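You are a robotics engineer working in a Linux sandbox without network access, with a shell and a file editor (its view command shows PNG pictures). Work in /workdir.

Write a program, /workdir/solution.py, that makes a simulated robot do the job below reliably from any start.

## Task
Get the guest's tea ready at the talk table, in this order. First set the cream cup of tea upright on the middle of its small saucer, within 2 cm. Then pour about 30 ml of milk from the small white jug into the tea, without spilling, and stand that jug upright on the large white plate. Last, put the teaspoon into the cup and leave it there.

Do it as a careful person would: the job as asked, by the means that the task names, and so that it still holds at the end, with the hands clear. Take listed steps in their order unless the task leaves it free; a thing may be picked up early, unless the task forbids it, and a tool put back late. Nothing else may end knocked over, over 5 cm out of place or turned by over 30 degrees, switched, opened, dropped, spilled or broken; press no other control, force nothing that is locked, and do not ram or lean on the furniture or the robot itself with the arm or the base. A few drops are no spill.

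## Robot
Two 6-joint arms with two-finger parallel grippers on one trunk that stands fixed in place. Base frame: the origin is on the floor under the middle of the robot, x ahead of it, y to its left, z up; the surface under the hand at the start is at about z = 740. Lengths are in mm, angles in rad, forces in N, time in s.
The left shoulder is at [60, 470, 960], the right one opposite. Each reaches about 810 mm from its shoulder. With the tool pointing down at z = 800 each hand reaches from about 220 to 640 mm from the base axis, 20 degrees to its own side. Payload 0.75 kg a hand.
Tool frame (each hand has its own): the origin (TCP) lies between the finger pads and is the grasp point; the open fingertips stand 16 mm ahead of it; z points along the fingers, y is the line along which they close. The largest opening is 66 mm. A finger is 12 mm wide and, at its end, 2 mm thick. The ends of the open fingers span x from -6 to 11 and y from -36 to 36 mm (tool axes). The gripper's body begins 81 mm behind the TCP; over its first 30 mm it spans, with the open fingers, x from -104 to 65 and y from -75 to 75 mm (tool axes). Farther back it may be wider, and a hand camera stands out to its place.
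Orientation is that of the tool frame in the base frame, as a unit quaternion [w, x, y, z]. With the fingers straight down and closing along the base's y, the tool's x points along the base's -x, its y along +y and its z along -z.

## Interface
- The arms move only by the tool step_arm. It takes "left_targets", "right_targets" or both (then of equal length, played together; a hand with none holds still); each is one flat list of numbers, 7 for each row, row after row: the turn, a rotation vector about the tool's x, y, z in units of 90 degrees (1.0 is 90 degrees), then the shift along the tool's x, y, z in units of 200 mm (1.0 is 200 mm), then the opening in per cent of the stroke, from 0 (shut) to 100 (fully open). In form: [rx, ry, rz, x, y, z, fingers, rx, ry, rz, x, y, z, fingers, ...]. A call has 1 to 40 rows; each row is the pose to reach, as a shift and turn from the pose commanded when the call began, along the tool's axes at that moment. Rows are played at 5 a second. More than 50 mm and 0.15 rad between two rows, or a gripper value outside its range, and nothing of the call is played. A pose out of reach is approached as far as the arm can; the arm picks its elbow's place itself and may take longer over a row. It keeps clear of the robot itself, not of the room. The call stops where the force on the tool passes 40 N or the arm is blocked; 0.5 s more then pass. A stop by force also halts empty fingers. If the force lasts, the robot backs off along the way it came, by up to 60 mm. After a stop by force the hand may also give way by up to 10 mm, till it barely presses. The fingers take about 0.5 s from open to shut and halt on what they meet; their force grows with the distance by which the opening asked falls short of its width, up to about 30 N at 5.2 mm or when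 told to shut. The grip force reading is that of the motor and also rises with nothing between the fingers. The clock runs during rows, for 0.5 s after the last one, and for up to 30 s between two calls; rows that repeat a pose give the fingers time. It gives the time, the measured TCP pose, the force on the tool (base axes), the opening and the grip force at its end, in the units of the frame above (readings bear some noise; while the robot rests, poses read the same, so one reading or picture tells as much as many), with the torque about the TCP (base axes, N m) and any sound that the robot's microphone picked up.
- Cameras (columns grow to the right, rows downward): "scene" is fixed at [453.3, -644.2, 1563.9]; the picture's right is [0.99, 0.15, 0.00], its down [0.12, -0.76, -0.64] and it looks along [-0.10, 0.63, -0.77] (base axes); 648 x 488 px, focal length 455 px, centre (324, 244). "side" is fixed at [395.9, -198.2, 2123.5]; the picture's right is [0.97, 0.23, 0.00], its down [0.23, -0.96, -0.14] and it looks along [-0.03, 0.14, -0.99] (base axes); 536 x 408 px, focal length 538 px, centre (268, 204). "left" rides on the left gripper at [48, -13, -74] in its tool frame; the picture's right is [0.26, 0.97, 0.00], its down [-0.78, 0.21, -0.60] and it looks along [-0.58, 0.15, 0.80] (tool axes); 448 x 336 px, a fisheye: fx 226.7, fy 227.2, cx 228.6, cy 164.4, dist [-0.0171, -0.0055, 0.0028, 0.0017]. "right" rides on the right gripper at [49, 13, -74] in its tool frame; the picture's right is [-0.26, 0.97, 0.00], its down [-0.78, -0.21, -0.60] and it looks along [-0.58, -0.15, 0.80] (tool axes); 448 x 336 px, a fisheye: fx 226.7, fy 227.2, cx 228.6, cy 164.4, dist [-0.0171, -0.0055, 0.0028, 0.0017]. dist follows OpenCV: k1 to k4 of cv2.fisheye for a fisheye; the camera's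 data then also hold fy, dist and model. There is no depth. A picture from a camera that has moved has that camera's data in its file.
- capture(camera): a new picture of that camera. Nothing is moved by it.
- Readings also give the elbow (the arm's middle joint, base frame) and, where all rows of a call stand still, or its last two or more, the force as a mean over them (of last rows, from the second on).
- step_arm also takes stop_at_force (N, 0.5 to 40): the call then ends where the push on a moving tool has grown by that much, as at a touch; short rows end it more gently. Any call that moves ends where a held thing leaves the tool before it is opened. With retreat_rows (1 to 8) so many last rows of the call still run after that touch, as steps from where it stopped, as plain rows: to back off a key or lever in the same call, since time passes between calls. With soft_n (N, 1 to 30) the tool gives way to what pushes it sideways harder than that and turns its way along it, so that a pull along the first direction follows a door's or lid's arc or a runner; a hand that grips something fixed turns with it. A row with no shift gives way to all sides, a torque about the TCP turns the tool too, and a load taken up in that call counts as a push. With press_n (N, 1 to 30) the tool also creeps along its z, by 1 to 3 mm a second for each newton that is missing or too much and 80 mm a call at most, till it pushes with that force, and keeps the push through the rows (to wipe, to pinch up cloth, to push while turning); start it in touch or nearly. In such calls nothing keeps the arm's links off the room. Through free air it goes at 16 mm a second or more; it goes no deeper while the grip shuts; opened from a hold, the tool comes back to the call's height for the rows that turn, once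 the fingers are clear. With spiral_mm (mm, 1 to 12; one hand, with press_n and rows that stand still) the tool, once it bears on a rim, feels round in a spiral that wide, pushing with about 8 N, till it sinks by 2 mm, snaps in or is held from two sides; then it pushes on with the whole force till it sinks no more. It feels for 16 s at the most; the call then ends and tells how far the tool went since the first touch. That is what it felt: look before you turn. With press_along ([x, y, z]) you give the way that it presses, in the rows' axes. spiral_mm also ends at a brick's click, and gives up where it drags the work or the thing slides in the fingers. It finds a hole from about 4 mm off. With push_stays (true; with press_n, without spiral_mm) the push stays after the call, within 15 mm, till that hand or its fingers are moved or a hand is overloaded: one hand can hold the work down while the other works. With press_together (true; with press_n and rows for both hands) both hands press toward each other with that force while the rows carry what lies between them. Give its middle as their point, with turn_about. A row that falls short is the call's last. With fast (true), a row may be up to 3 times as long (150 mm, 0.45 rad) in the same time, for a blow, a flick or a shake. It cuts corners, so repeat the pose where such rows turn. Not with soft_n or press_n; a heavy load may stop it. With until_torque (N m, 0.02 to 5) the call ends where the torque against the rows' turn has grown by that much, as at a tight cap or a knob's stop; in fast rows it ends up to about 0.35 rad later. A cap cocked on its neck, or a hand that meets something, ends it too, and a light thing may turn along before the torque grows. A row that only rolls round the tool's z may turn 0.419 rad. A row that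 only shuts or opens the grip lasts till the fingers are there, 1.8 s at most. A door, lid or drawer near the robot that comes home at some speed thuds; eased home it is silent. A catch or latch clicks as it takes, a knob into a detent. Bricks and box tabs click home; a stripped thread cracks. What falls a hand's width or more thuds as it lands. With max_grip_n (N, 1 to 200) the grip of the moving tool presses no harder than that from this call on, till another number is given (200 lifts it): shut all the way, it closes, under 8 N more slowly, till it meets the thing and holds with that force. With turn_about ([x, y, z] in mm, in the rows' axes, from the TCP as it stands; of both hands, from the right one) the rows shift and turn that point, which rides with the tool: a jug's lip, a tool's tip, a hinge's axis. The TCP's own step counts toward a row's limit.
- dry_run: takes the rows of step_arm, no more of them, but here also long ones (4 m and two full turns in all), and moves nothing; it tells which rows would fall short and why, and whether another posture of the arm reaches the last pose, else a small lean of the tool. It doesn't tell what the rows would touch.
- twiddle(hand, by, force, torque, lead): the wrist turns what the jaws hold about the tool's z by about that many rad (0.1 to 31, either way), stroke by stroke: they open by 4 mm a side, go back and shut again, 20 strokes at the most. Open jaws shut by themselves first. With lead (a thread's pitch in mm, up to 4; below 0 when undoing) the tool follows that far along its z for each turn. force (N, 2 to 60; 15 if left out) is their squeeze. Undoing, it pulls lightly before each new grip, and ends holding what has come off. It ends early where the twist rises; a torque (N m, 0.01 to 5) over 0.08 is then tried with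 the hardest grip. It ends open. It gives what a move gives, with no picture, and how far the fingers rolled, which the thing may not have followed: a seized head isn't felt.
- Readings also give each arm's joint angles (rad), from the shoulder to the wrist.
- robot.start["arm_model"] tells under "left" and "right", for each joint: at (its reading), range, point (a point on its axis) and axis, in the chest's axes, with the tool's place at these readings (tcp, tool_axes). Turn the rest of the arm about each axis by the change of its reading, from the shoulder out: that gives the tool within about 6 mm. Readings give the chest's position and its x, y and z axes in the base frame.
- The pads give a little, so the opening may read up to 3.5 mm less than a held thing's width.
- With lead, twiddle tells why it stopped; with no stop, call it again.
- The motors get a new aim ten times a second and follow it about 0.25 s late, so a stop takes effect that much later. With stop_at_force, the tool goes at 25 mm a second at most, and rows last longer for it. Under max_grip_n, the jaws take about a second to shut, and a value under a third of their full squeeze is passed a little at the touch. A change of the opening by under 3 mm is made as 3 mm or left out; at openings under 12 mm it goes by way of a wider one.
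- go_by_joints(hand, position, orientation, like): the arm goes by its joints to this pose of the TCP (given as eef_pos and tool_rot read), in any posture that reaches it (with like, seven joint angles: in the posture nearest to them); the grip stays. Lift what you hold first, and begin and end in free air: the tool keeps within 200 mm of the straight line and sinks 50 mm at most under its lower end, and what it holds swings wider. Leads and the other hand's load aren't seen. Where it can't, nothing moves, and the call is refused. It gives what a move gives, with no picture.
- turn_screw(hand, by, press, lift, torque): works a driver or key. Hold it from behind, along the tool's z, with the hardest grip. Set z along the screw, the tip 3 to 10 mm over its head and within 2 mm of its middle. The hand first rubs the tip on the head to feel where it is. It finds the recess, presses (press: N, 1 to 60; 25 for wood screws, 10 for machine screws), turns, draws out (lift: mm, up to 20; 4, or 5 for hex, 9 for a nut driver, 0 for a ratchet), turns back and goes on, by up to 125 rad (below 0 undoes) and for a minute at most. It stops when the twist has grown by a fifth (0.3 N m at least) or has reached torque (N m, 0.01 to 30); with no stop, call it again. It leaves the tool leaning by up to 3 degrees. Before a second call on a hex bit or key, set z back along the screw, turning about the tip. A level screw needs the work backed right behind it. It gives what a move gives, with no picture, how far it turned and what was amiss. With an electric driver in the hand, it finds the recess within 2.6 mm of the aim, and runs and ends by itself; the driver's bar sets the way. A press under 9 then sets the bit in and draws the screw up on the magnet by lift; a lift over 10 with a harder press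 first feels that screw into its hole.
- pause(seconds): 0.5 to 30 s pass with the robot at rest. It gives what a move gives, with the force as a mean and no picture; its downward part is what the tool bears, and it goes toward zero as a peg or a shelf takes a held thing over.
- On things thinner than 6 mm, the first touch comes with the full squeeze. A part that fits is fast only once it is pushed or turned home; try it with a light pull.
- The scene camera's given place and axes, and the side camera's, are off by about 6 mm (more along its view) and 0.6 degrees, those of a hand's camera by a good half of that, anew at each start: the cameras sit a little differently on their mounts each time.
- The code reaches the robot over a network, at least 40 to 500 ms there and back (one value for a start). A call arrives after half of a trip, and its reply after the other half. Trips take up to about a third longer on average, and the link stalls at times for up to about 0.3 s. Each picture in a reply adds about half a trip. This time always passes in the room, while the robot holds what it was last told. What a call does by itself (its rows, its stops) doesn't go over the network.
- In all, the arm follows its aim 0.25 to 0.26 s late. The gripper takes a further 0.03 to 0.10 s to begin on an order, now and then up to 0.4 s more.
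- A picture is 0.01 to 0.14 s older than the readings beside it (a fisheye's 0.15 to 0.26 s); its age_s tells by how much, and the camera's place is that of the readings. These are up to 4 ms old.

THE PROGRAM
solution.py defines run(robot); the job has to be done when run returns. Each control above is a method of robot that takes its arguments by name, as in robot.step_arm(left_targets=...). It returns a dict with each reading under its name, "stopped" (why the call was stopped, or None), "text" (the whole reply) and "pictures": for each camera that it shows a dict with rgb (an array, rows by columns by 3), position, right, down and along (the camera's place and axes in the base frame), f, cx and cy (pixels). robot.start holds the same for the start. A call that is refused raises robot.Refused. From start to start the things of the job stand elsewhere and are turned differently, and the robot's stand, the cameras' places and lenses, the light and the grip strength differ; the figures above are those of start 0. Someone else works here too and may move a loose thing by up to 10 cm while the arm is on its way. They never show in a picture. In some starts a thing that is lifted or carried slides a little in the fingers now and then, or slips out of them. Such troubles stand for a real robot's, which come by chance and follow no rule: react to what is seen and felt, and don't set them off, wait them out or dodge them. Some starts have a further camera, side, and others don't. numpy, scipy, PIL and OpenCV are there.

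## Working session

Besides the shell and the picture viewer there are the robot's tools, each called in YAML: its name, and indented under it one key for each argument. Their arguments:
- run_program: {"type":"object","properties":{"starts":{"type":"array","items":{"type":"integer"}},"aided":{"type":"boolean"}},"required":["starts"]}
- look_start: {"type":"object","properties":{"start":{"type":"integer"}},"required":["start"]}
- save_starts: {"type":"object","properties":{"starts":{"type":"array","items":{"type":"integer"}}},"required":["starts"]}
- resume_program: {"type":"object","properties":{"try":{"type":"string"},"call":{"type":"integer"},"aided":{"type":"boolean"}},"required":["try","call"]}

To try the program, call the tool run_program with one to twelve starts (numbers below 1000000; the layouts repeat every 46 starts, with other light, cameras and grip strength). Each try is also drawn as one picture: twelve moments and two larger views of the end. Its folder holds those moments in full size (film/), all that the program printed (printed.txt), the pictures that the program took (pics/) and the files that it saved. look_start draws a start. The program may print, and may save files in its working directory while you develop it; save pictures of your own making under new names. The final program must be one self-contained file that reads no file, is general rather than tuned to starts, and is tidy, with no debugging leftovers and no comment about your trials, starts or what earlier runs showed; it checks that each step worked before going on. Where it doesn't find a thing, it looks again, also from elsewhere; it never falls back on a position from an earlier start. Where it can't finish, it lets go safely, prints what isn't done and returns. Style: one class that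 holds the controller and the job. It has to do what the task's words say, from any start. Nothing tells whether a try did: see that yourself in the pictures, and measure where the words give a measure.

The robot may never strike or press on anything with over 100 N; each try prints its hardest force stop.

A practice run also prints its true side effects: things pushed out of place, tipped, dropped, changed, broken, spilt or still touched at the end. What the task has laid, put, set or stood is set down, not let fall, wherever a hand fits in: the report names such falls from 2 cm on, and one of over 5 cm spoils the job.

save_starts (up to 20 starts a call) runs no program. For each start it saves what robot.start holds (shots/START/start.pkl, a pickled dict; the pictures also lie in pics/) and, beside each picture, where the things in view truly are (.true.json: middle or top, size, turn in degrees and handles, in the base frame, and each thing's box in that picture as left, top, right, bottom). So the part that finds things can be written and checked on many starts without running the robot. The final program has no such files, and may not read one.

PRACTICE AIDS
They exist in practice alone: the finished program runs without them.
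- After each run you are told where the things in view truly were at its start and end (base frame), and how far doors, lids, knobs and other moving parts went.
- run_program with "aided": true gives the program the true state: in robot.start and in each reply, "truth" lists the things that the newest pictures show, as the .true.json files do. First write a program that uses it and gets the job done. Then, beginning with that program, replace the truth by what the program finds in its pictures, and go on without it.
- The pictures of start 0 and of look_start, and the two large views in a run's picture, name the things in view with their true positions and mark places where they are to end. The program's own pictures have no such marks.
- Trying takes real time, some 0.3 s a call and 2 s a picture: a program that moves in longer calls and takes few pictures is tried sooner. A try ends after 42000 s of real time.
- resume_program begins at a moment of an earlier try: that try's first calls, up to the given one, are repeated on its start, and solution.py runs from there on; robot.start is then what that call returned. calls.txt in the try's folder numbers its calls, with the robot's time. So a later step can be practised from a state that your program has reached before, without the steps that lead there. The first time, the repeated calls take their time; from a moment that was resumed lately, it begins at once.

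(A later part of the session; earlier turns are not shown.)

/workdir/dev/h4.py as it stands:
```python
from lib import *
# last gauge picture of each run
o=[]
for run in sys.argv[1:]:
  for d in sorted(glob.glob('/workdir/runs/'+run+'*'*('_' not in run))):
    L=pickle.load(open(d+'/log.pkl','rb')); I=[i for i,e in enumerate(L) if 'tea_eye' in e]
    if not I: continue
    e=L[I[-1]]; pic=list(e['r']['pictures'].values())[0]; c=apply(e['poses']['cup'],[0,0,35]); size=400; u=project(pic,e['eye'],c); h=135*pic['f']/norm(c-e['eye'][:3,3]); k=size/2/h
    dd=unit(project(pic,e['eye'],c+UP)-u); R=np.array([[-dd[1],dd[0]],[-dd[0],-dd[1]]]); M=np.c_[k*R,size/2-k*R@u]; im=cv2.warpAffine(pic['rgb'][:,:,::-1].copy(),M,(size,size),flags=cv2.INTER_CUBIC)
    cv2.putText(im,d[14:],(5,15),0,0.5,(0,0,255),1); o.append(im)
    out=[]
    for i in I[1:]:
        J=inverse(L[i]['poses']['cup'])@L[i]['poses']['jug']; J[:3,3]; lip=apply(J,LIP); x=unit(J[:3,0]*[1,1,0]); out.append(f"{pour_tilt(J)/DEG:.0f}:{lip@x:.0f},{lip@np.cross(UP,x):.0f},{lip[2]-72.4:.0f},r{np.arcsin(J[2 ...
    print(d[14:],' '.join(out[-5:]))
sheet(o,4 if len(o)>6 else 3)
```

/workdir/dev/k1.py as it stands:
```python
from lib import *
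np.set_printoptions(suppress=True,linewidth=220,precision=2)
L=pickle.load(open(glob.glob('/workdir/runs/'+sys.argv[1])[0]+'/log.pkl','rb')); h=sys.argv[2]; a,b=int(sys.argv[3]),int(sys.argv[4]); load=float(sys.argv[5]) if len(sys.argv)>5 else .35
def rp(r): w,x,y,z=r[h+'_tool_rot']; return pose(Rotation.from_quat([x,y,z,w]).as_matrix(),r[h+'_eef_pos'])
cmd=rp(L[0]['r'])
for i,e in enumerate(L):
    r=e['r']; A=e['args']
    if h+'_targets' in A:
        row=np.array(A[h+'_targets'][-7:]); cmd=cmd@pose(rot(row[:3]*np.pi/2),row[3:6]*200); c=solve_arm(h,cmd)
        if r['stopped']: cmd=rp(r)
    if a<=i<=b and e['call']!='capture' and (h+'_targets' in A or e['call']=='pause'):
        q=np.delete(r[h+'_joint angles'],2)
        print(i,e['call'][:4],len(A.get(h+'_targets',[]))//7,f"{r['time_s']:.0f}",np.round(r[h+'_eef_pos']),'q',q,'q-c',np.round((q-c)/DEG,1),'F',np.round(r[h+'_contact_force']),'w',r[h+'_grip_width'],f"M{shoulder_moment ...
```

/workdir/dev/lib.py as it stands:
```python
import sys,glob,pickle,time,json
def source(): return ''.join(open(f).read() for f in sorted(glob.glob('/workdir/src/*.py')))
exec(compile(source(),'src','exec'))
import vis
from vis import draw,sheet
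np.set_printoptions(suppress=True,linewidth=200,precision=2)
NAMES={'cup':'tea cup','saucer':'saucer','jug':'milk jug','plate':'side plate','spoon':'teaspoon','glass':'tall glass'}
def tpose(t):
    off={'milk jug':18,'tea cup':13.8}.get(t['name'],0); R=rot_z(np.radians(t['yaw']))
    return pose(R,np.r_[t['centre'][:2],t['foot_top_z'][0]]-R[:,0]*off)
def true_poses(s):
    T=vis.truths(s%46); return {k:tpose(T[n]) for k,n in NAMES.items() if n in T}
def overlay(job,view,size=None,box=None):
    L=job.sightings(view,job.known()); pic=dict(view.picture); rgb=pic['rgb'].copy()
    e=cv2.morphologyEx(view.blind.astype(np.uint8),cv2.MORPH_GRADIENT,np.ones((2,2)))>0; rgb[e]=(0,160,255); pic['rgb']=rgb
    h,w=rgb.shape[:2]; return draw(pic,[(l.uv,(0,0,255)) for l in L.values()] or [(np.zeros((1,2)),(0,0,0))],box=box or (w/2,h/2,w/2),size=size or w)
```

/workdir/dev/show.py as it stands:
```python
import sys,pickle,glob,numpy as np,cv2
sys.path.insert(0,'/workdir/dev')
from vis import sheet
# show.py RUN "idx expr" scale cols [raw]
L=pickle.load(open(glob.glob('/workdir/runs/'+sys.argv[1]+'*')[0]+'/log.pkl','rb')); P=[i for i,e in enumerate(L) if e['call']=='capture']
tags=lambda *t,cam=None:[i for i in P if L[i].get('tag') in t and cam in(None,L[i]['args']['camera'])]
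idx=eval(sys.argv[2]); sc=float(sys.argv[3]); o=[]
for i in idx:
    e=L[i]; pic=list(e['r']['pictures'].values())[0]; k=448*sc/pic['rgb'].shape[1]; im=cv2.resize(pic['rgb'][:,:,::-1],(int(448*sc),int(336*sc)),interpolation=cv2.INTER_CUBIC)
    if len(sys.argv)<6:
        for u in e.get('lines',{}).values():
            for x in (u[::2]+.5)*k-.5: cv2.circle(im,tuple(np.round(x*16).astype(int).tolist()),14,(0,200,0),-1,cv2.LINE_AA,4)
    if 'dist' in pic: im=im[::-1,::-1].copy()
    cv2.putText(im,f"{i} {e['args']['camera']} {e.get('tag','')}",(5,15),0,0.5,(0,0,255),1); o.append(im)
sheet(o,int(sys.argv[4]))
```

```bash
cd /workdir/dev && export OMP_NUM_THREADS=1 && cat c2.py; python3 k1.py 027_start2 left 24 44; python3 k1.py 027_start13 left 19 36; python3 k1.py 027_start13 left 59 68;  python3 show.py 027_start13 "[21,26,52,61,77,87,92,124]" 1.0 4 raw; cp v.png v1.png; python3 h4.py 027_start2 027_start13 027_start6 027_start10 027_start26
```

```text
from lib import *
# c2.py RUN "idx" thing half size cols [raw]: crops about a thing
L=pickle.load(open(glob.glob('/workdir/runs/'+sys.argv[1]+'*')[0]+'/log.pkl','rb')); P=[i for i,e in enumerate(L) if e['call']=='capture']
tags=lambda *t,cam=None:[i for i in P if L[i].get('tag') in t and cam in(None,L[i]['args']['camera'])]
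o=[]; half=float(sys.argv[4]); size=int(sys.argv[5])
for i in eval(sys.argv[2]):
    e=L[i]; pic=list(e['r']['pictures'].values())[0]; c=apply(e['poses'][sys.argv[3]],[0,0,{'cup':55,'jug':55}.get(sys.argv[3],5)]); u=project(pic,e['eye'],c); h=half*pic['f']/norm(c-e['eye'][:3,3]); k=size/2/h
    R=np.eye(2)
    if 'dist' in pic and abs(e['eye'][2,2])<.97: d=unit(project(pic,e['eye'],c+UP)-u); R=np.array([[-d[1],d[0]],[-d[0],-d[1]]])
    M=np.c_[k*R,size/2-k*R@u]; im=cv2.warpAffine(pic['rgb'][:,:,::-1].copy(),M,(size,size),flags=cv2.INTER_CUBIC)
    if len(sys.argv)<8:
        for l in e['lines'].values():
            for x in l@M[:,:2].T+M[:,2]: cv2.circle(im,tuple(np.round(x*16).astype(int).tolist()),18,(0,200,0),-1,cv2.LINE_AA,4)
    cv2.putText(im,f"{i} {e['args']['camera']}",(5,15),0,0.5,(0,0,255),1); o.append(im)
sheet(o,int(sys.argv[6]))
24 step 4 82 [498. 195. 803.] q [ 0.43  0.79  1.27  0.39  1.15 -1.7 ] q-c [ 0.1 -0.2  0.3  0.4 -0.1 -0.1] F [-17.   7.   2.] w 31.9 M10.9 
25 paus 0 84 [499. 195. 803.] q [ 0.43  0.79  1.26  0.39  1.16 -1.7 ] q-c [ 0.1 -0.1  0.2  0.4 -0.  -0.1] F [-16.   7.   1.] w 31.9 M10.9 
27 step 4 85 [499. 194. 804.] q [ 0.43  0.79  1.26  0.39  1.16 -1.69] q-c [ 0.1 -0.1  0.7  0.4 -0.5 -0.5] F [-14.   6.   1.] w 31.9 M10.9 
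28 step 4 87 [499. 194. 806.] q [ 0.43  0.79  1.26  0.39  1.17 -1.68] q-c [ 0.1 -0.1  0.4 -0.1 -0.1 -0. ] F [-16.   7.   0.] w 31.9 M10.9 
29 step 3 88 [500. 194. 806.] q [ 0.42  0.79  1.25  0.39  1.17 -1.69] q-c [-0.1 -0.1  0.3  0.3 -0.1 -0.3] F [-11.   4.   1.] w 4.8 M10.9 
30 step 12 91 [499. 195. 833.] q [ 0.42  0.74  1.24  0.38  1.23 -1.66] q-c [-0.1  2.8  0.5  0.3  0.1 -0.4] F [  1.   0. -14.] w 4.6 M10.8 
31 step 2 92 [499. 195. 834.] q [ 0.42  0.74  1.24  0.38  1.23 -1.66] q-c [ 0.   0.7  0.  -0.   0.1 -0. ] F [-2.  0. -4.] w 4.6 M10.8 
32 paus 0 93 [499. 195. 834.] q [ 0.42  0.74  1.24  0.38  1.23 -1.66] q-c [ 0.   0.7  0.  -0.   0.1 -0. ] F [-2.  0. -1.] w 4.6 M10.8 
34 paus 0 96 [499. 195. 834.] q [ 0.42  0.74  1.24  0.38  1.23 -1.66] q-c [ 0.   0.7  0.   0.1  0.1 -0. ] F [-2.  1. -2.] w 4.6 M10.8 
36 paus 0 97 [499. 195. 834.] q [ 0.42  0.74  1.24  0.38  1.23 -1.66] q-c [ 0.   0.7  0.   0.1  0.1 -0. ] F [-2.  1. -4.] w 4.6 M10.8 
38 step 10 101 [502. 144. 843.] q [ 0.51  0.8   1.09  0.37  1.25 -1.62] q-c [-0.3  1.4  0.4  0.1  0.1  0.2] F [-8.  5. -0.] w 3.1 M11.3 
39 step 7 103 [499. 126. 858.] q [ 0.54  0.8   1.04  0.37  1.28 -1.62] q-c [-0.2  1.4  0.3  0.4  0.1 -0.1] F [-3.  2.  0.] w 0.0 M11.4 STOP
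40 step 3 104 [499. 126. 858.] q [ 0.54  0.8   1.04  0.37  1.28 -1.62] q-c [ 0.   0.1 -0.1 -0.  -0.1 -0. ] F [-0.  0. -1.] w 31.9 M11.4 
41 step 14 108 [500. 125. 920.] q [ 0.54  0.74  0.94  0.36  1.41 -1.57] q-c [ 0.   1.8  0.3  0.2 -0.2 -0.4] F [-0. -1. -8.] w 31.9 M11.3 
42 step 3 109 [500. 125. 920.] q [ 0.54  0.74  0.94  0.36  1.41 -1.57] q-c [ 0.   1.7  0.3  0.2 -0.2 -0.4] F [-1.  2.  1.] w 65.9 M11.3 
43 step 5 111 [500. 125. 920.] q [ 0.54  0.74  0.94  0.36  1.41 -1.57] q-c [ 0.1  1.7  0.3  0.2 -0.2 -0.4] F [-1.  2. -0.] w 65.9 M11.3 
44 step 6 113 [502. 137. 946.] q [ 0.52  0.69  0.94  0.35  1.44 -1.52] q-c [ 0.2  1.4  0.3  0.1 -0.4  0. ] F [ 6. -4. -5.] w 65.9 M11.1 
19 step 4 75 [503. 207. 802.] q [ 0.31  0.7   1.54  0.83  0.92 -1.87] q-c [ 0.1 -0.7 -0.1  0.2  0.2 -0.1] F [-2.  0.  4.] w 32.0 M10.2 
20 paus 0 76 [503. 207. 802.] q [ 0.31  0.7   1.54  0.83  0.92 -1.87] q-c [ 0.1 -0.5 -0.1  0.2  0.2 -0.1] F [-3.  0.  5.] w 32.0 M10.2 
22 step 3 78 [502. 207. 802.] q [ 0.31  0.7   1.54  0.83  0.92 -1.87] q-c [ 0.1 -0.5 -0.1  0.2  0.2  0.1] F [-2.  0.  6.] w 4.6 M10.2 
23 step 12 81 [504. 210. 834.] q [ 0.3   0.64  1.54  0.78  0.96 -1.8 ] q-c [-0.   2.4  0.4 -0.1 -0.2  0.2] F [  3.  -1. -13.] w 3.2 M10.1 
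24 step 2 82 [504. 210. 834.] q [ 0.3   0.64  1.54  0.78  0.96 -1.8 ] q-c [ 0.   0.7  0.   0.   0.1 -0.2] F [ 5. -2. -3.] w 3.2 M10.1 
25 paus 0 83 [504. 210. 834.] q [ 0.3   0.64  1.54  0.78  0.96 -1.8 ] q-c [ 0.   0.7  0.   0.1  0.1 -0.2] F [ 5. -2. -2.] w 3.2 M10.1 
27 paus 0 86 [504. 210. 834.] q [ 0.3   0.64  1.54  0.78  0.96 -1.8 ] q-c [ 0.   0.7  0.   0.1  0.1 -0.2] F [ 4. -1. -3.] w 3.2 M10.1 
29 paus 0 87 [504. 210. 834.] q [ 0.3   0.64  1.54  0.78  0.96 -1.8 ] q-c [ 0.   0.7  0.2  0.1  0.1 -0.2] F [ 2.  0. -2.] w 3.2 M10.1 
31 step 21 92 [490. 209. 831.] q [ 0.32  0.56  1.71  0.91  0.79 -2.02] q-c [-0.2  2.2 -0.2  0.1  0.1  0. ] F [18. -5. -9.] w 3.4 M9.5 
32 step 21 97 [478. 208. 831.] q [ 0.33  0.51  1.83  1.05  0.69 -2.24] q-c [-0.2  1.7 -0.6 -0.4  0.9  0.5] F [-6. -0. -0.] w 0.0 M9.1 STOP
33 step 3 98 [478. 208. 832.] q [ 0.33  0.51  1.83  1.06  0.69 -2.24] q-c [ 0.   0.1 -0.2 -0.   0.  -0.2] F [-3.  0.  2.] w 32.0 M9.1 
34 step 15 102 [481. 208. 888.] q [ 0.33  0.39  1.8   0.92  0.76 -2.06] q-c [-0.   1.5  0.4  0.5 -0.3 -0.7] F [-1. -1. -9.] w 32.0 M8.9 
35 step 3 103 [480. 209. 888.] q [ 0.33  0.39  1.8   0.92  0.76 -2.06] q-c [-0.   1.5  0.4  0.1 -0.1 -0.3] F [-1.  0. -9.] w 66.0 M8.9 
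36 step 23 108 [ 402.  450. 1074.] q [-0.09 -0.15  1.72  0.27  1.45 -0.78] q-c [-0.3  0.7 -0.1  0.7 -0.3 -0.4] F [14.  0.  3.] w 66.0 M5.5 
59 step 12 157 [575. 213. 801.] q [ 0.27  0.87  1.2   0.73  1.   -1.67] q-c [-0.2 -0.5 -0.3 -0.3  0.   0.4] F [-0.  1.  5.] w 32.0 M11.5 
60 paus 0 158 [575. 213. 801.] q [ 0.27  0.87  1.2   0.73  1.   -1.67] q-c [-0.2 -0.5 -0.3 -0.3  0.   0.4] F [-0.  1.  5.] w 32.0 M11.5 
62 step 4 159 [576. 213. 802.] q [ 0.26  0.88  1.2   0.75  1.   -1.69] q-c [ 0.1 -0.4 -0.3 -0.4  0.   0.3] F [-10.   2.   4.] w 32.0 M11.5 
63 step 3 161 [577. 213. 802.] q [ 0.26  0.88  1.2   0.76  1.   -1.69] q-c [ 0.1 -0.4 -0.2 -0.1 -0.1  0.3] F [ 6. -1.  5.] w 6.3 M11.5 
64 step 12 164 [578. 215. 834.] q [ 0.26  0.81  1.2   0.72  1.04 -1.64] q-c [ 0.1  1.8  0.4 -0.1 -0.2  0. ] F [-7.  2. -0.] w 0.0 M11.4 STOP
65 step 3 165 [578. 215. 834.] q [ 0.26  0.81  1.2   0.71  1.04 -1.64] q-c [ 0.   0.  -0.1 -0.3 -0.1  0.1] F [-5.  3.  0.] w 32.0 M11.4 
66 step 14 169 [579. 217. 889.] q [ 0.26  0.73  1.16  0.66  1.12 -1.55] q-c [ 0.1  1.4  1.1  0.4 -0.8 -0.9] F [ 0.  0. -9.] w 32.0 M11.2 
67 step 3 170 [580. 218. 890.] q [ 0.26  0.73  1.16  0.65  1.12 -1.54] q-c [ 0.1  1.4  0.8 -0.  -0.8 -0.2] F [-1.  0. -8.] w 66.0 M11.3 
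68 step 9 173 [583. 219. 990.] q [ 0.26  0.65  0.95  0.58  1.34 -1.34] q-c [ 0.1  1.5  0.7  0.1 -0.3 -0.3] F [-0. -1. -8.] w 66.0 M11.2 
027_start2 34:19,2,41,r0 43:11,-0,36,r1 48:13,1,34,r1 51:13,1,31,r1 52:12,0,30,r0
027_start13 41:11,-6,54,r2 46:12,-10,47,r0 50:11,-9,45,r1 51:10,-9,41,r1
027_start6 41:14,3,39,r1 46:13,1,37,r1 50:14,-1,36,r0 52:13,-1,31,r0
027_start10 46:11,14,35,r1 51:12,13,33,r-0 55:11,13,25,r0 56:13,12,29,r-0 58:12,13,26,r-0
027_start26 41:11,7,52,r-2 45:12,8,45,r-1 50:13,9,41,r-1 50:12,8,40,r-0
```

View /workdir/dev/v1.png

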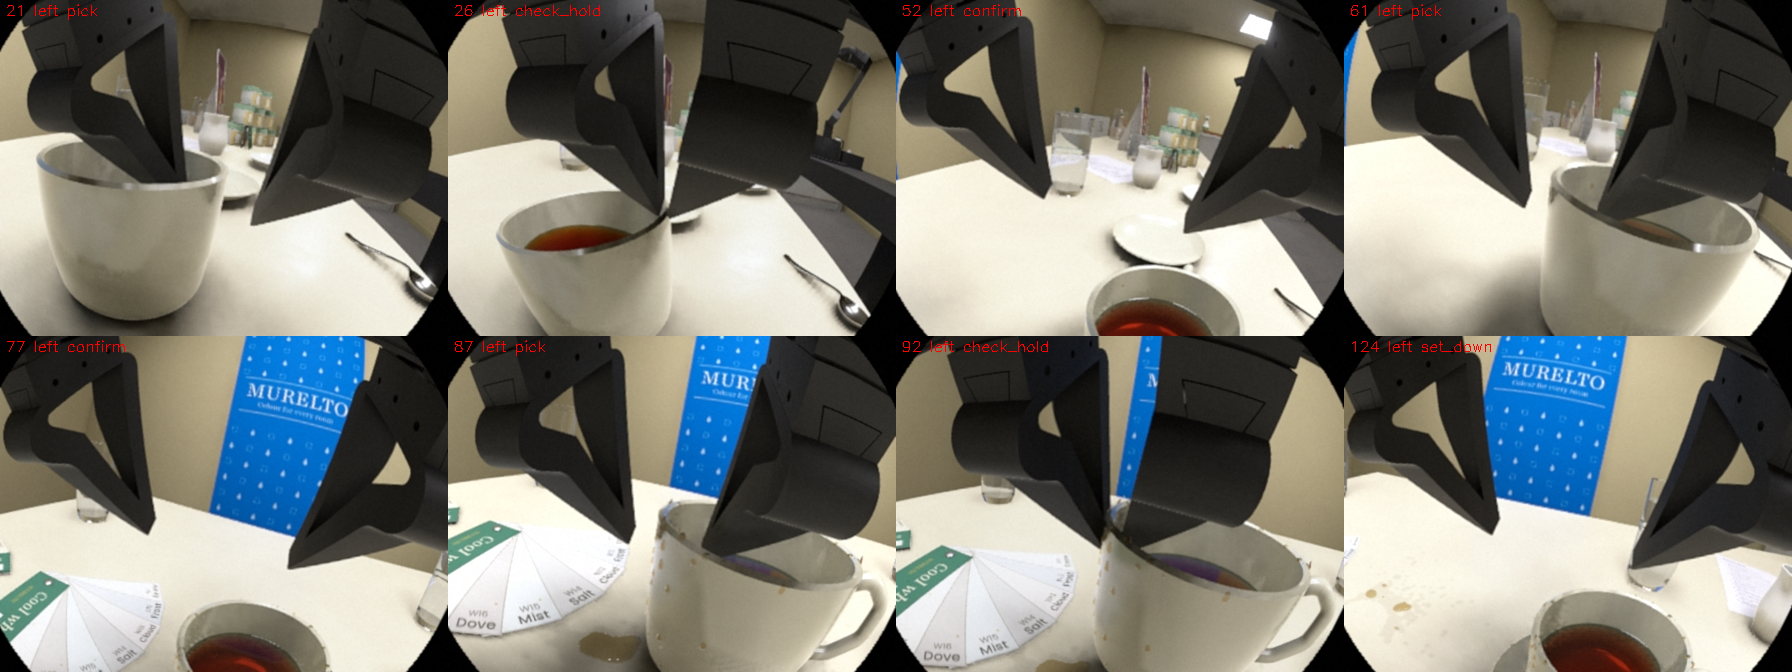

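View /workdir/dev/v.png

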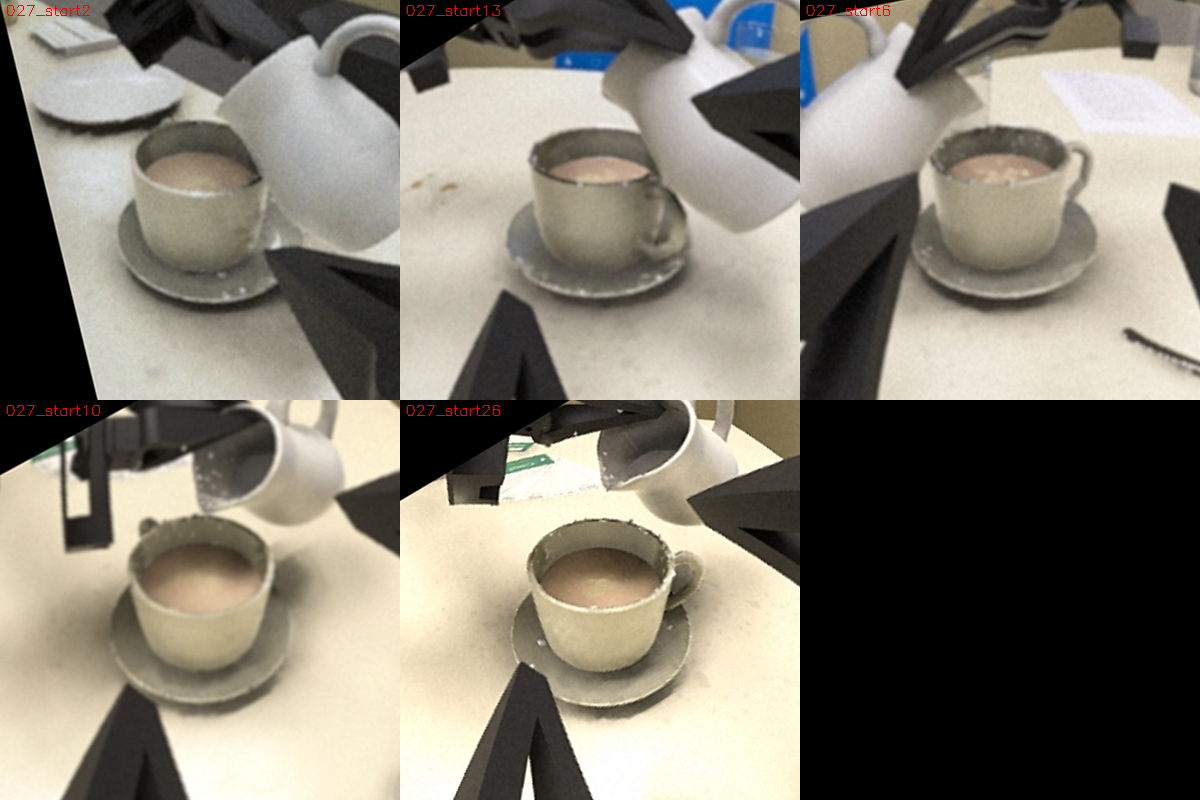

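```bash
cd /workdir/dev && export OMP_NUM_THREADS=1 && cat g1.py; cat j1.py | head -30; python3 g1.py 014 017 019 021 026 027 2>&1 | cut -c1-230
```

```text
from lib import *
for run in sys.argv[1:]:
  for d in sorted(glob.glob('/workdir/runs/'+run+'*')):
    try: L=pickle.load(open(d+'/log.pkl','rb'))
    except FileNotFoundError: continue
    last=None; out=[]; print(d[14:])
    for i,e in enumerate(L):
        if 'time_s' in e['r'] and 'left_grip_width' in e['r']: r=e['r']
        if 'belief' not in e: continue
        for n,h in e['belief'][1].items():
            if n in GRASPS and h and e['args']['camera']==h:
                G=inverse(e['poses'][n])@e['poses'][h]; p=apply(G,PAD)
                if (n,h)!=last or i-li>45 or norm(p-p0)>25 and n!='spoon':
                    if out: print('  ',' '.join(out))
                    G0=inverse(e['belief'][0][n]); p0=apply(G0,PAD); out=[f"{n} {h[0]} pitch{np.arcsin(-G0[2,2])/DEG:.0f}:"]; last=(n,h)
                li=i; out.append(f"[{r['time_s']:.0f}s d{({'cup':72.4,'jug':100,'spoon':p0[2]}[n]-p[2]):.0f} s{norm(p-p0):.0f} a{norm(rot_vector(G0[:3,:3].T@G[:3,:3]))/DEG:.0f} w{r[h+'_grip_width']}]")
    if out: print('  ',' '.join(out))
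from lib import *
# per grip of a vessel: plan, force, width, estimated vs true tilt, pivot in the hand
for run in sys.argv[1:]:
  for d in sorted(glob.glob('/workdir/runs/'+run+'*')):
    try: L=pickle.load(open(d+'/log.pkl','rb'))
    except Exception: continue
    picks=[l.split() for l in open(d+'/trace.txt') if ' PICK ' in l]; ends=[int(p[0]) for p in picks[1:]]+[len(L)]
    for p,end in zip(picks,ends):
        n,h=p[2],p[3]
        if n=='spoon': continue
        out=[]; G0=None; last=None
        for i in range(int(p[0]),end):
            e=L[i]
            if 'time_s' in e['r']: r=e['r']
            if 'poses' not in e or h not in e['r']['pictures'] or n not in e['poses']: continue
            if e['tag']=='pick': G0=inverse(e['poses'][h])@e['poses'][n]; m=e['match'].get(n,0); t=[t for t in r['truth'] if t['name']==NAMES[n]]; out.append(f"m{m*100:.0f}t{t[0]['tilt'] if t else '?'}")
            if e['tag']=='check_hold' and G0 is not None:
                t=[t for t in r['truth'] if t['name']==NAMES[n]]; G=inverse(e['poses'][h])@e['poses'][n]; w=twist_between(G0,G)[:3]/DEG; F=r[h+'_finger_force']
                if not t: continue
                s=f"{r[h+'_grip_width']:.1f}/y{w[1]:.0f}/e{tilt_of(e['poses'][n])/DEG-t[0]['tilt']:.0f}"
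                if last is None or abs(w[1]-last[0])>2 or abs(tilt_of(e['poses'][n])/DEG-t[0]['tilt']-last[1])>2.5: out.append(s); last=w[1],tilt_of(e['poses'][n])/DEG-t[0]['tilt']
        print(d[14:].replace('_start','_'),n,p[4][6:],p[5],p[6][5:],p[7],f'F{F:.0f}',' '.join(out))
014_start12
   cup l pitch60: [63s d17 s2 a3 w5.4] [95s d17 s1 a4 w5.4] [128s d18 s1 a5 w5.4] [133s d18 s1 a4 w5.3]
   jug r pitch60: [204s d19 s1 a2 w5.5] [221s d20 s1 a2 w5.5] [229s d20 s1 a2 w5.5] [234s d20 s1 a2 w5.5]
   jug l pitch49: [299s d17 s2 a7 w5.8] [325s d17 s2 a6 w5.8] [345s d17 s2 a6 w5.8] [429s d17 s2 a6 w5.8] [451s d17 s1 a7 w5.6] [460s d17 s1 a7 w5.6] [465s d17 s1 a7 w5.6]
   spoon l pitch90: [529s d-5 s7 a2 w6.5] [561s d2 s2 a1 w6.5]
014_start4
   cup l pitch50: [102s d17 s2 a10 w5.8] [117s d17 s2 a11 w5.8] [124s d17 s2 a12 w5.8] [129s d17 s2 a12 w5.8]
   jug r pitch71: [191s d21 s2 a2 w4.3] [217s d21 s1 a4 w4.3] [232s d21 s2 a6 w4.3]
   jug r pitch73: [396s d20 s2 a3 w4.0] [403s d20 s2 a3 w4.0] [408s d21 s1 a3 w4.0]
017_start4
   cup l pitch50: [93s d16 s2 a8 w5.4] [126s d14 s2 a12 w5.0] [134s d13 s2 a12 w5.0] [139s d14 s2 a12 w5.0]
   jug r pitch70: [232s d22 s2 a4 w4.3] [276s d21 s3 a8 w4.0] [309s d17 s6 a8 w3.6] [331s d15 s8 a9 w4.0]
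017_start7
   cup l pitch70: [71s d19 s3 a2 w4.2] [90s d18 s5 a4 w3.3] [95s d18 s5 a4 w3.3] [99s d18 s5 a4 w3.3]
   cup r pitch50: [168s d14 s2 a3 w5.0] [183s d17 s2 a8 w5.0] [192s d17 s7 a14 w5.0] [203s d17 s7 a14 w5.0]
   jug r pitch69: [289s d18 s2 a4 w4.0] [352s d16 s2 a10 w3.4] [371s d16 s2 a10 w3.4] [376s d16 s2 a10 w3.4]
   jug r pitch70: [452s d20 s1 a4 w4.0] [468s d21 s1 a4 w4.0] [514s d13 s8 a7 w3.4]
019_start4
   cup l pitch50: [80s d13 s4 a8 w5.4] [129s d13 s5 a11 w4.3] [138s d13 s4 a11 w4.3] [143s d13 s4 a11 w4.3]
   cup r pitch50: [217s d15 s4 a3 w6.1] [230s d18 s2 a8 w6.1] [238s d19 s2 a8 w6.1] [243s d19 s3 a8 w6.1] [248s d19 s3 a8 w6.1] [253s d19 s3 a8 w6.1]
   jug r pitch71: [347s d19 s1 a6 w5.0] [382s d19 s1 a6 w5.0] [388s d19 s1 a6 w5.0] [392s d19 s1 a7 w5.0]
   jug r pitch59: [473s d19 s2 a6 w5.4] [492s d19 s2 a6 w5.4] [510s d19 s2 a6 w5.4] [617s d16 s4 a7 w4.7] [637s d16 s4 a7 w4.7] [643s d15 s4 a7 w4.7] [648s d15 s4 a7 w4.7]
   spoon l pitch90: [712s d0 s1 a1 w6.8] [743s d0 s1 a1 w6.8]
019_start7
   cup l pitch69: [75s d2 s20 a14 w3.1]
   cup r pitch49: [156s d14 s2 a6 w6.5] [177s d14 s1 a7 w6.5] [184s d14 s1 a7 w6.5] [188s d15 s1 a7 w6.5] [193s d15 s1 a7 w6.3] [198s d15 s1 a7 w6.3]
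021_start1
   cup l pitch59: [80s d18 s4 a2 w4.7] [90s d19 s3 a3 w4.7] [98s d19 s3 a4 w4.7] [107s d20 s3 a4 w4.7] [111s d19 s3 a4 w4.7]
   jug r pitch55: [186s d19 s2 a3 w6.2] [208s d19 s1 a3 w6.2] [215s d19 s2 a3 w6.2] [234s d20 s2 a3 w6.2] [265s d20 s2 a3 w6.0] [285s d20 s2 a3 w6.0] [300s d20 s2 a3 w6.0] [315s d20 s2 a3 w6.0] [330s d20 s2 a3 w6.0] [345s d21 s3 a
   spoon r pitch90: [497s d-0 s1 a1 w6.5] [506s d-0 s1 a0 w6.5] [514s d-0 s1 a1 w6.5] [522s d-0 s1 a1 w6.5] [529s d-0 s1 a1 w6.5] [536s d-0 s0 a4 w6.5]
021_start16
   cup l pitch50: [77s d12 s4 a1 w6.8] [87s d14 s2 a8 w6.8] [95s d14 s2 a8 w6.8] [103s d15 s1 a9 w6.8] [112s d16 s1 a9 w6.5]
   jug r pitch60: [190s d21 s1 a9 w5.7] [217s d21 s1 a8 w5.7] [226s d21 s1 a9 w5.7] [234s d21 s1 a9 w5.7] [246s d22 s2 a9 w5.7] [257s d22 s2 a9 w5.7] [267s d21 s1 a7 w5.7] [277s d21 s1 a8 w5.7] [289s d20 s1 a9 w5.7] [297s d22 s2 a
   spoon l pitch79: [635s d-2 s2 a7 w6.8] [644s d-2 s2 a9 w6.8] [655s d-2 s2 a3 w6.8] [665s d-1 s2 a2 w6.8] [673s d-2 s2 a2 w6.8]
021_start20
   cup l pitch59: [80s d21 s3 a4 w5.3] [90s d21 s3 a6 w5.3] [98s d21 s3 a5 w5.3] [105s d21 s3 a6 w5.3] [112s d21 s3 a6 w5.3] [117s d21 s3 a6 w5.3]
   jug r pitch60: [195s d20 s2 a2 w5.6] [206s d20 s2 a2 w5.6] [213s d21 s2 a2 w5.6] [231s d21 s2 a2 w5.6] [264s d21 s2 a2 w5.6] [288s d21 s3 a3 w5.6] [307s d21 s3 a3 w5.6] [325s d21 s3 a3 w5.6] [343s d21 s3 a3 w5.6] [359s d21 s3 a
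   spoon l pitch90: [488s d3 s3 a4 w6.6] [497s d3 s3 a4 w6.6] [504s d5 s5 a7 w6.6] [511s d5 s5 a7 w6.6]
021_start34
   cup l pitch50: [80s d17 s2 a11 w6.1] [90s d16 s2 a11 w6.1] [97s d16 s2 a11 w6.1] [112s d17 s2 a11 w6.1] [120s d16 s2 a11 w6.1] [125s d17 s2 a11 w6.1]
   jug r pitch55: [207s d17 s1 a5 w5.8] [229s d18 s1 a6 w5.8] [237s d18 s1 a6 w5.4] [245s d17 s1 a7 w5.4] [253s d18 s1 a7 w5.4] [261s d17 s1 a9 w5.1] [272s d17 s1 a8 w5.1] [282s d17 s1 a9 w5.1] [287s d17 s1 a9 w5.1]
   jug l pitch60: [376s d20 s1 a6 w5.4] [394s d20 s1 a5 w5.4] [402s d20 s1 a6 w5.4] [418s d20 s1 a5 w5.4] [453s d16 s3 a6 w4.8] [473s d16 s3 a6 w4.8] [492s d13 s7 a6 w4.4] [510s d13 s7 a7 w4.4] [527s d13 s7 a8 w4.4] [542s d13 s7 a
   jug r pitch70: [696s d17 s6 a3 w5.4] [706s d18 s5 a2 w5.4] [713s d18 s5 a2 w5.4] [718s d18 s5 a3 w5.4] [723s d19 s4 a4 w5.4]
   spoon l pitch80: [834s d8 s8 a5 w6.8] [844s d8 s8 a5 w6.8] [859s d12 s13 a7 w6.8] [876s d12 s12 a7 w6.8] [884s d8 s8 a9 w6.8]
021_start7
   cup l pitch81: [78s d24 s1 a3 w3.1] [88s d25 s1 a3 w3.1] [95s d25 s1 a3 w3.1] [101s d25 s1 a4 w3.1] [106s d24 s1 a3 w3.1]
   cup r pitch45: [218s d13 s4 a5 w6.8] [228s d13 s4 a5 w6.8] [235s d13 s4 a5 w6.8] [241s d13 s4 a6 w6.8] [246s d13 s4 a6 w6.8] [250s d14 s4 a5 w6.6] [255s d14 s4 a5 w6.6]
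   jug r pitch60: [332s d21 s1 a2 w5.5] [370s d21 s1 a2 w5.4] [376s d21 s1 a3 w5.4] [383s d20 s1 a8 w5.0] [390s d20 s1 a8 w5.0] [394s d20 s1 a8 w5.0]
   jug r pitch50: [478s d16 s1 a1 w6.3] [516s d16 s2 a3 w6.3] [523s d16 s2 a3 w6.3] [550s d17 s2 a2 w6.1] [595s d17 s2 a2 w6.1] [611s d17 s2 a3 w6.1] [627s d17 s2 a3 w6.1] [642s d17 s2 a3 w6.1] [657s d17 s2 a3 w6.1] [671s d16 s3 a
   spoon r pitch90: [828s d0 s1 a1 w6.8]
   spoon r pitch80: [953s d-0 s1 a1 w6.6] [962s d2 s3 a4 w6.6] [970s d-8 s13 a20 w6.6] [978s d-10 s13 a18 w6.6] [984s d-12 s14 a12 w6.6] [990s d-15 s15 a17 w6.6] [996s d-17 s17 a20 w6.6]
   spoon r pitch89: [1130s d1 s2 a2 w6.6] [1142s d2 s2 a2 w6.6] [1148s d2 s2 a1 w6.6] [1155s d2 s3 a1 w6.6] [1162s d3 s4 a2 w6.6]
021_start9
   cup l pitch60: [86s d19 s2 a1 w4.6] [96s d20 s2 a2 w4.6] [104s d20 s2 a2 w4.6] [112s d20 s2 a3 w4.6] [117s d20 s2 a3 w4.6]
   jug r pitch70: [188s d23 s2 a2 w4.5] [200s d23 s2 a2 w4.5] [209s d24 s2 a3 w4.5] [215s d24 s2 a3 w4.5]
   jug l pitch59: [297s d19 s1 a6 w5.3] [311s d19 s1 a6 w5.3] [320s d19 s1 a7 w5.3] [337s d19 s1 a6 w5.3] [370s d20 s1 a6 w5.3] [391s d20 s1 a6 w5.3] [411s d20 s1 a6 w5.2] [430s d20 s2 a6 w5.2] [447s d20 s2 a6 w5.2] [464s d20 s4 a
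   jug r pitch70: [582s d22 s2 a2 w4.5] [593s d22 s2 a3 w4.5] [601s d23 s2 a2 w4.5] [607s d23 s3 a3 w4.5] [612s d23 s2 a2 w4.5] [617s d23 s2 a2 w4.7] [623s d23 s2 a3 w5.0]
   spoon l pitch70: [686s d0 s1 a1 w6.3] [696s d5 s5 a3 w6.3] [704s d7 s8 a10 w6.3] [713s d7 s8 a10 w6.3] [721s d14 s15 a10 w6.3] [729s d14 s15 a10 w6.3]
026_start11
   cup l pitch70: [98s d20 s3 a1 w5.0] [108s d23 s1 a5 w5.0] [117s d24 s1 a5 w5.0] [126s d23 s1 a4 w5.0] [131s d23 s1 a4 w5.0]
   jug r pitch50: [228s d15 s4 a9 w6.1] [253s d19 s7 a17 w5.8] [267s d20 s7 a17 w5.8] [276s d18 s6 a22 w5.0] [285s d18 s6 a22 w5.0] [303s d18 s6 a22 w5.0] [343s d18 s6 a22 w5.0] [365s d18 s6 a22 w5.0] [384s d18 s6 a22 w5.0] [404s 
   jug r pitch80: [582s d23 s1 a2 w4.7] [600s d23 s1 a2 w4.7] [609s d23 s1 a2 w4.7] [618s d24 s1 a3 w4.7] [640s d23 s2 a9 w4.3] [687s d23 s2 a10 w4.3] [707s d22 s2 a10 w4.3] [727s d23 s1 a13 w4.3] [748s d23 s1 a13 w4.3] [782s d23 
   spoon l pitch80: [882s d7 s7 a11 w6.5] [895s d7 s7 a10 w6.5] [904s d7 s7 a10 w6.5] [914s d2 s2 a4 w6.5] [923s d4 s4 a7 w6.5]
026_start13
   cup l pitch49: [94s d16 s3 a8 w5.4] [110s d18 s5 a9 w5.3] [119s d18 s5 a9 w5.3] [133s d18 s6 a10 w5.3] [138s d18 s6 a9 w5.3] [143s d18 s6 a9 w5.3] [148s d19 s6 a9 w5.3]
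   jug r pitch54: [288s d16 s4 a1 w7.0] [325s d11 s7 a9 w5.3] [359s d11 s7 a9 w5.3] [372s d11 s7 a11 w5.3] [379s d11 s7 a11 w5.3] [384s d11 s7 a10 w5.3]
026_start14
   cup r pitch51: [86s d15 s2 a8 w5.5] [98s d16 s2 a8 w5.5] [107s d17 s3 a10 w5.5] [117s d17 s3 a12 w5.1] [122s d17 s3 a12 w4.8]
   jug r pitch70: [191s d25 s3 a2 w5.7] [204s d25 s3 a3 w5.5] [212s d25 s2 a4 w5.5] [228s d25 s2 a12 w4.6] [262s d23 s2 a14 w4.4] [282s d23 s2 a14 w4.4] [301s d23 s2 a15 w4.4] [320s d25 s2 a16 w4.4] [339s d25 s2 a16 w4.4] [370s d2
   spoon r pitch80: [506s d4 s5 a10 w6.6] [517s d3 s4 a9 w6.4] [536s d2 s3 a4 w1.5] [545s d2 s4 a8 w1.5]
026_start2
   cup l pitch70: [102s d22 s2 a2 w4.6] [111s d23 s2 a5 w4.6] [118s d23 s2 a5 w4.6] [128s d23 s2 a5 w4.6] [132s d23 s2 a5 w4.6]
   jug r pitch80: [212s d23 s1 a2 w4.8] [236s d23 s1 a3 w4.8] [243s d23 s1 a3 w4.8] [251s d23 s1 a3 w4.8] [278s d21 s3 a10 w4.2]
026_start3
   cup l pitch49: [101s d18 s3 a10 w5.8] [111s d18 s2 a10 w5.8] [119s d18 s2 a11 w5.8] [128s d18 s2 a11 w5.8] [136s d17 s1 a11 w5.8] [141s d17 s1 a11 w5.8]
   jug r pitch69: [227s d22 s3 a5 w5.0] [239s d22 s3 a5 w5.0] [248s d22 s3 a5 w5.0] [273s d22 s3 a4 w5.0] [310s d23 s3 a4 w4.8] [331s d23 s3 a4 w4.8] [351s d23 s4 a4 w4.8] [370s d23 s4 a4 w4.8] [388s d23 s4 a3 w4.8] [434s d23 s4 a
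   spoon r pitch80: [520s d-1 s2 a1 w7.0] [531s d-1 s2 a1 w7.0] [540s d-0 s1 a1 w7.0] [548s d0 s2 a1 w7.0] [557s d0 s2 a1 w7.0]
026_start8
   cup l pitch50: [93s d16 s3 a4 w5.6] [112s d16 s3 a5 w5.6] [125s d19 s11 a8 w5.6] [139s d20 s11 a9 w5.6] [150s d20 s11 a9 w5.6] [156s d20 s11 a9 w5.3]
   jug r pitch60: [265s d21 s3 a7 w6.4] [282s d21 s3 a7 w6.4] [293s d21 s3 a13 w5.3] [304s d21 s3 a14 w5.3] [310s d21 s3 a14 w5.3]
   jug r pitch70: [393s d23 s2 a4 w5.3] [407s d-0 s23 a18 w3.1]
   jug r pitch70: [501s d25 s1 a1 w4.8] [515s d24 s1 a4 w4.5] [526s d24 s1 a4 w4.5] [536s d24 s1 a4 w4.5] [554s d24 s2 a5 w4.2] [599s d24 s2 a6 w3.9] [626s d24 s2 a6 w4.2] [653s d24 s2 a8 w4.2] [678s d24 s2 a8 w4.2] [700s d24 s2 a
   spoon r pitch89: [925s d-7 s7 a5 w6.7] [938s d1 s2 a5 w6.7] [948s d1 s2 a11 w6.7] [958s d2 s2 a11 w6.7]
027_start10
   cup l pitch50: [85s d17 s1 a3 w5.1] [98s d17 s1 a4 w5.1] [110s d17 s1 a4 w5.1] [123s d17 s2 a4 w5.1] [136s d17 s2 a4 w5.1] [148s d17 s2 a4 w5.1] [161s d17 s2 a4 w5.1] [177s d17 s2 a4 w5.1] [187s d17 s2 a4 w5.1] [192s d17 s1 a4 
   jug r pitch80: [275s d24 s2 a3 w4.5] [297s d24 s2 a3 w4.5] [309s d24 s2 a3 w4.5] [322s d24 s2 a4 w4.5] [333s d24 s2 a4 w4.5] [338s d25 s2 a4 w4.5]
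   jug l pitch55: [404s d18 s3 a1 w5.8] [419s d18 s2 a4 w5.8] [431s d18 s2 a4 w5.8] [442s d18 s2 a3 w5.8] [467s d18 s3 a4 w5.4] [500s d18 s3 a4 w5.4] [519s d18 s3 a3 w5.4] [537s d18 s3 a3 w5.4] [555s d18 s3 a4 w5.4] [572s d18 s3 a
   jug r pitch55: [729s d17 s2 a2 w5.8] [742s d16 s2 a1 w5.8] [754s d16 s2 a1 w5.8] [767s d17 s2 a2 w5.8] [778s d17 s2 a2 w5.8] [782s d17 s2 a2 w5.8]
   spoon r pitch90: [838s d-0 s1 a1 w6.7] [848s d1 s2 a5 w6.7] [860s d2 s3 a1 w6.7] [871s d2 s4 a1 w6.7] [880s d2 s4 a1 w6.7] [888s d2 s4 a1 w6.7]
027_start13
   cup l pitch50: [83s d-0 s18 a15 w3.2]
   cup l pitch50: [219s d18 s1 a1 w5.3] [231s d16 s2 a1 w5.3] [241s d16 s2 a1 w5.3] [250s d16 s2 a1 w5.1] [254s d17 s2 a1 w5.1]
   jug r pitch60: [373s d20 s3 a5 w5.3] [406s d19 s2 a5 w5.3] [417s d19 s3 a8 w4.9] [426s d19 s3 a9 w4.9] [430s d19 s3 a9 w4.9]
   jug l pitch55: [504s d19 s1 a2 w5.6] [521s d19 s1 a2 w5.6] [542s d17 s2 a9 w5.1] [577s d17 s2 a9 w5.1] [596s d18 s2 a9 w5.1] [615s d17 s2 a9 w5.1] [633s d17 s2 a9 w4.9] [677s d18 s2 a9 w5.1] [692s d18 s2 a10 w4.9] [702s d18 s2 
   jug r pitch70: [772s d24 s1 a2 w4.9] [783s d24 s1 a5 w4.4] [793s d24 s1 a5 w4.4] [805s d24 s1 a5 w4.4] [810s d24 s0 a5 w4.4]
   spoon l pitch80: [865s d4 s4 a5 w6.6] [876s d4 s4 a5 w6.6] [884s d-0 s1 a6 w6.6] [892s d-0 s1 a6 w6.6] [900s d2 s2 a3 w6.6] [907s d2 s2 a3 w6.6]
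027_start2
   cup l pitch69: [93s d10 s11 a11 w4.6]
   cup l pitch70: [168s d24 s3 a3 w3.1] [180s d24 s2 a3 w3.1] [189s d24 s2 a3 w3.1] [194s d24 s2 a3 w3.1]
   jug r pitch50: [255s d17 s0 a6 w5.7] [268s d17 s1 a6 w5.7] [280s d17 s1 a6 w5.7] [302s d19 s2 a9 w5.7] [336s d17 s1 a22 w4.2] [380s d14 s3 a28 w3.8] [388s d15 s2 a28 w3.8]
   jug r pitch69: [463s d23 s2 a7 w5.0] [479s d23 s2 a7 w5.0] [490s d23 s2 a7 w5.0] [509s d23 s2 a7 w5.0] [549s d26 s3 a8 w5.0] [570s d25 s3 a7 w5.0] [588s d25 s3 a7 w5.0] [605s d26 s3 a7 w5.0] [642s d23 s2 a8 w4.8] [653s d23 s2 a
   spoon l pitch89: [740s d1 s2 a5 w6.5] [750s d1 s2 a5 w6.5] [758s d1 s2 a5 w6.5] [769s d1 s1 a5 w6.5] [777s d-1 s1 a4 w6.5] [785s d-1 s1 a4 w6.5]
027_start26
   cup l pitch50: [91s d17 s2 a5 w5.5] [107s d17 s2 a5 w5.5] [123s d17 s2 a5 w5.5] [139s d17 s2 a5 w5.5] [152s d17 s2 a5 w5.5] [159s d17 s2 a5 w5.5]
   jug r pitch70: [260s d25 s3 a0 w4.6] [280s d25 s3 a1 w4.6] [294s d25 s3 a4 w4.6] [309s d24 s3 a4 w4.4] [315s d24 s3 a5 w4.4]
   jug l pitch55: [402s d16 s2 a3 w5.5] [451s d16 s2 a3 w5.5] [466s d17 s2 a3 w5.5] [491s d17 s2 a3 w5.3] [527s d17 s2 a3 w5.3] [549s d17 s2 a4 w5.3] [570s d17 s2 a4 w5.3] [590s d17 s2 a4 w5.3] [629s d17 s2 a5 w5.1] [644s d17 s2 a
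   jug r pitch61: [756s d19 s2 a3 w4.8] [772s d20 s2 a3 w4.6] [788s d20 s2 a3 w4.6] [803s d20 s2 a8 w4.6] [818s d20 s2 a7 w4.6] [831s d20 s2 a7 w4.6] [837s d20 s2 a7 w4.8]
   spoon l pitch81: [917s d4 s5 a10 w6.6] [931s d4 s5 a9 w6.6] [941s d3 s4 a4 w6.6] [952s d1 s1 a4 w6.6] [962s d7 s7 a7 w6.6]
027_start5
027_start6
   cup r pitch50: [94s d16 s1 a2 w5.1] [108s d16 s2 a3 w5.1] [122s d16 s1 a3 w5.1] [135s d16 s1 a3 w5.1] [141s d16 s1 a3 w5.1]
   jug r pitch90: [226s d23 s1 a3 w4.1] [242s d24 s1 a3 w4.1] [256s d24 s1 a3 w4.1] [270s d24 s1 a3 w4.1] [288s d23 s1 a5 w3.7] [336s d23 s2 a6 w3.7] [366s d22 s2 a6 w3.7] [396s d21 s3 a6 w3.7] [422s d21 s3 a6 w3.7] [463s d22 s3 a
   spoon r pitch89: [559s d-0 s1 a1 w6.5] [570s d-0 s1 a1 w6.5] [578s d2 s3 a2 w6.5] [586s d4 s6 a3 w6.5]
```

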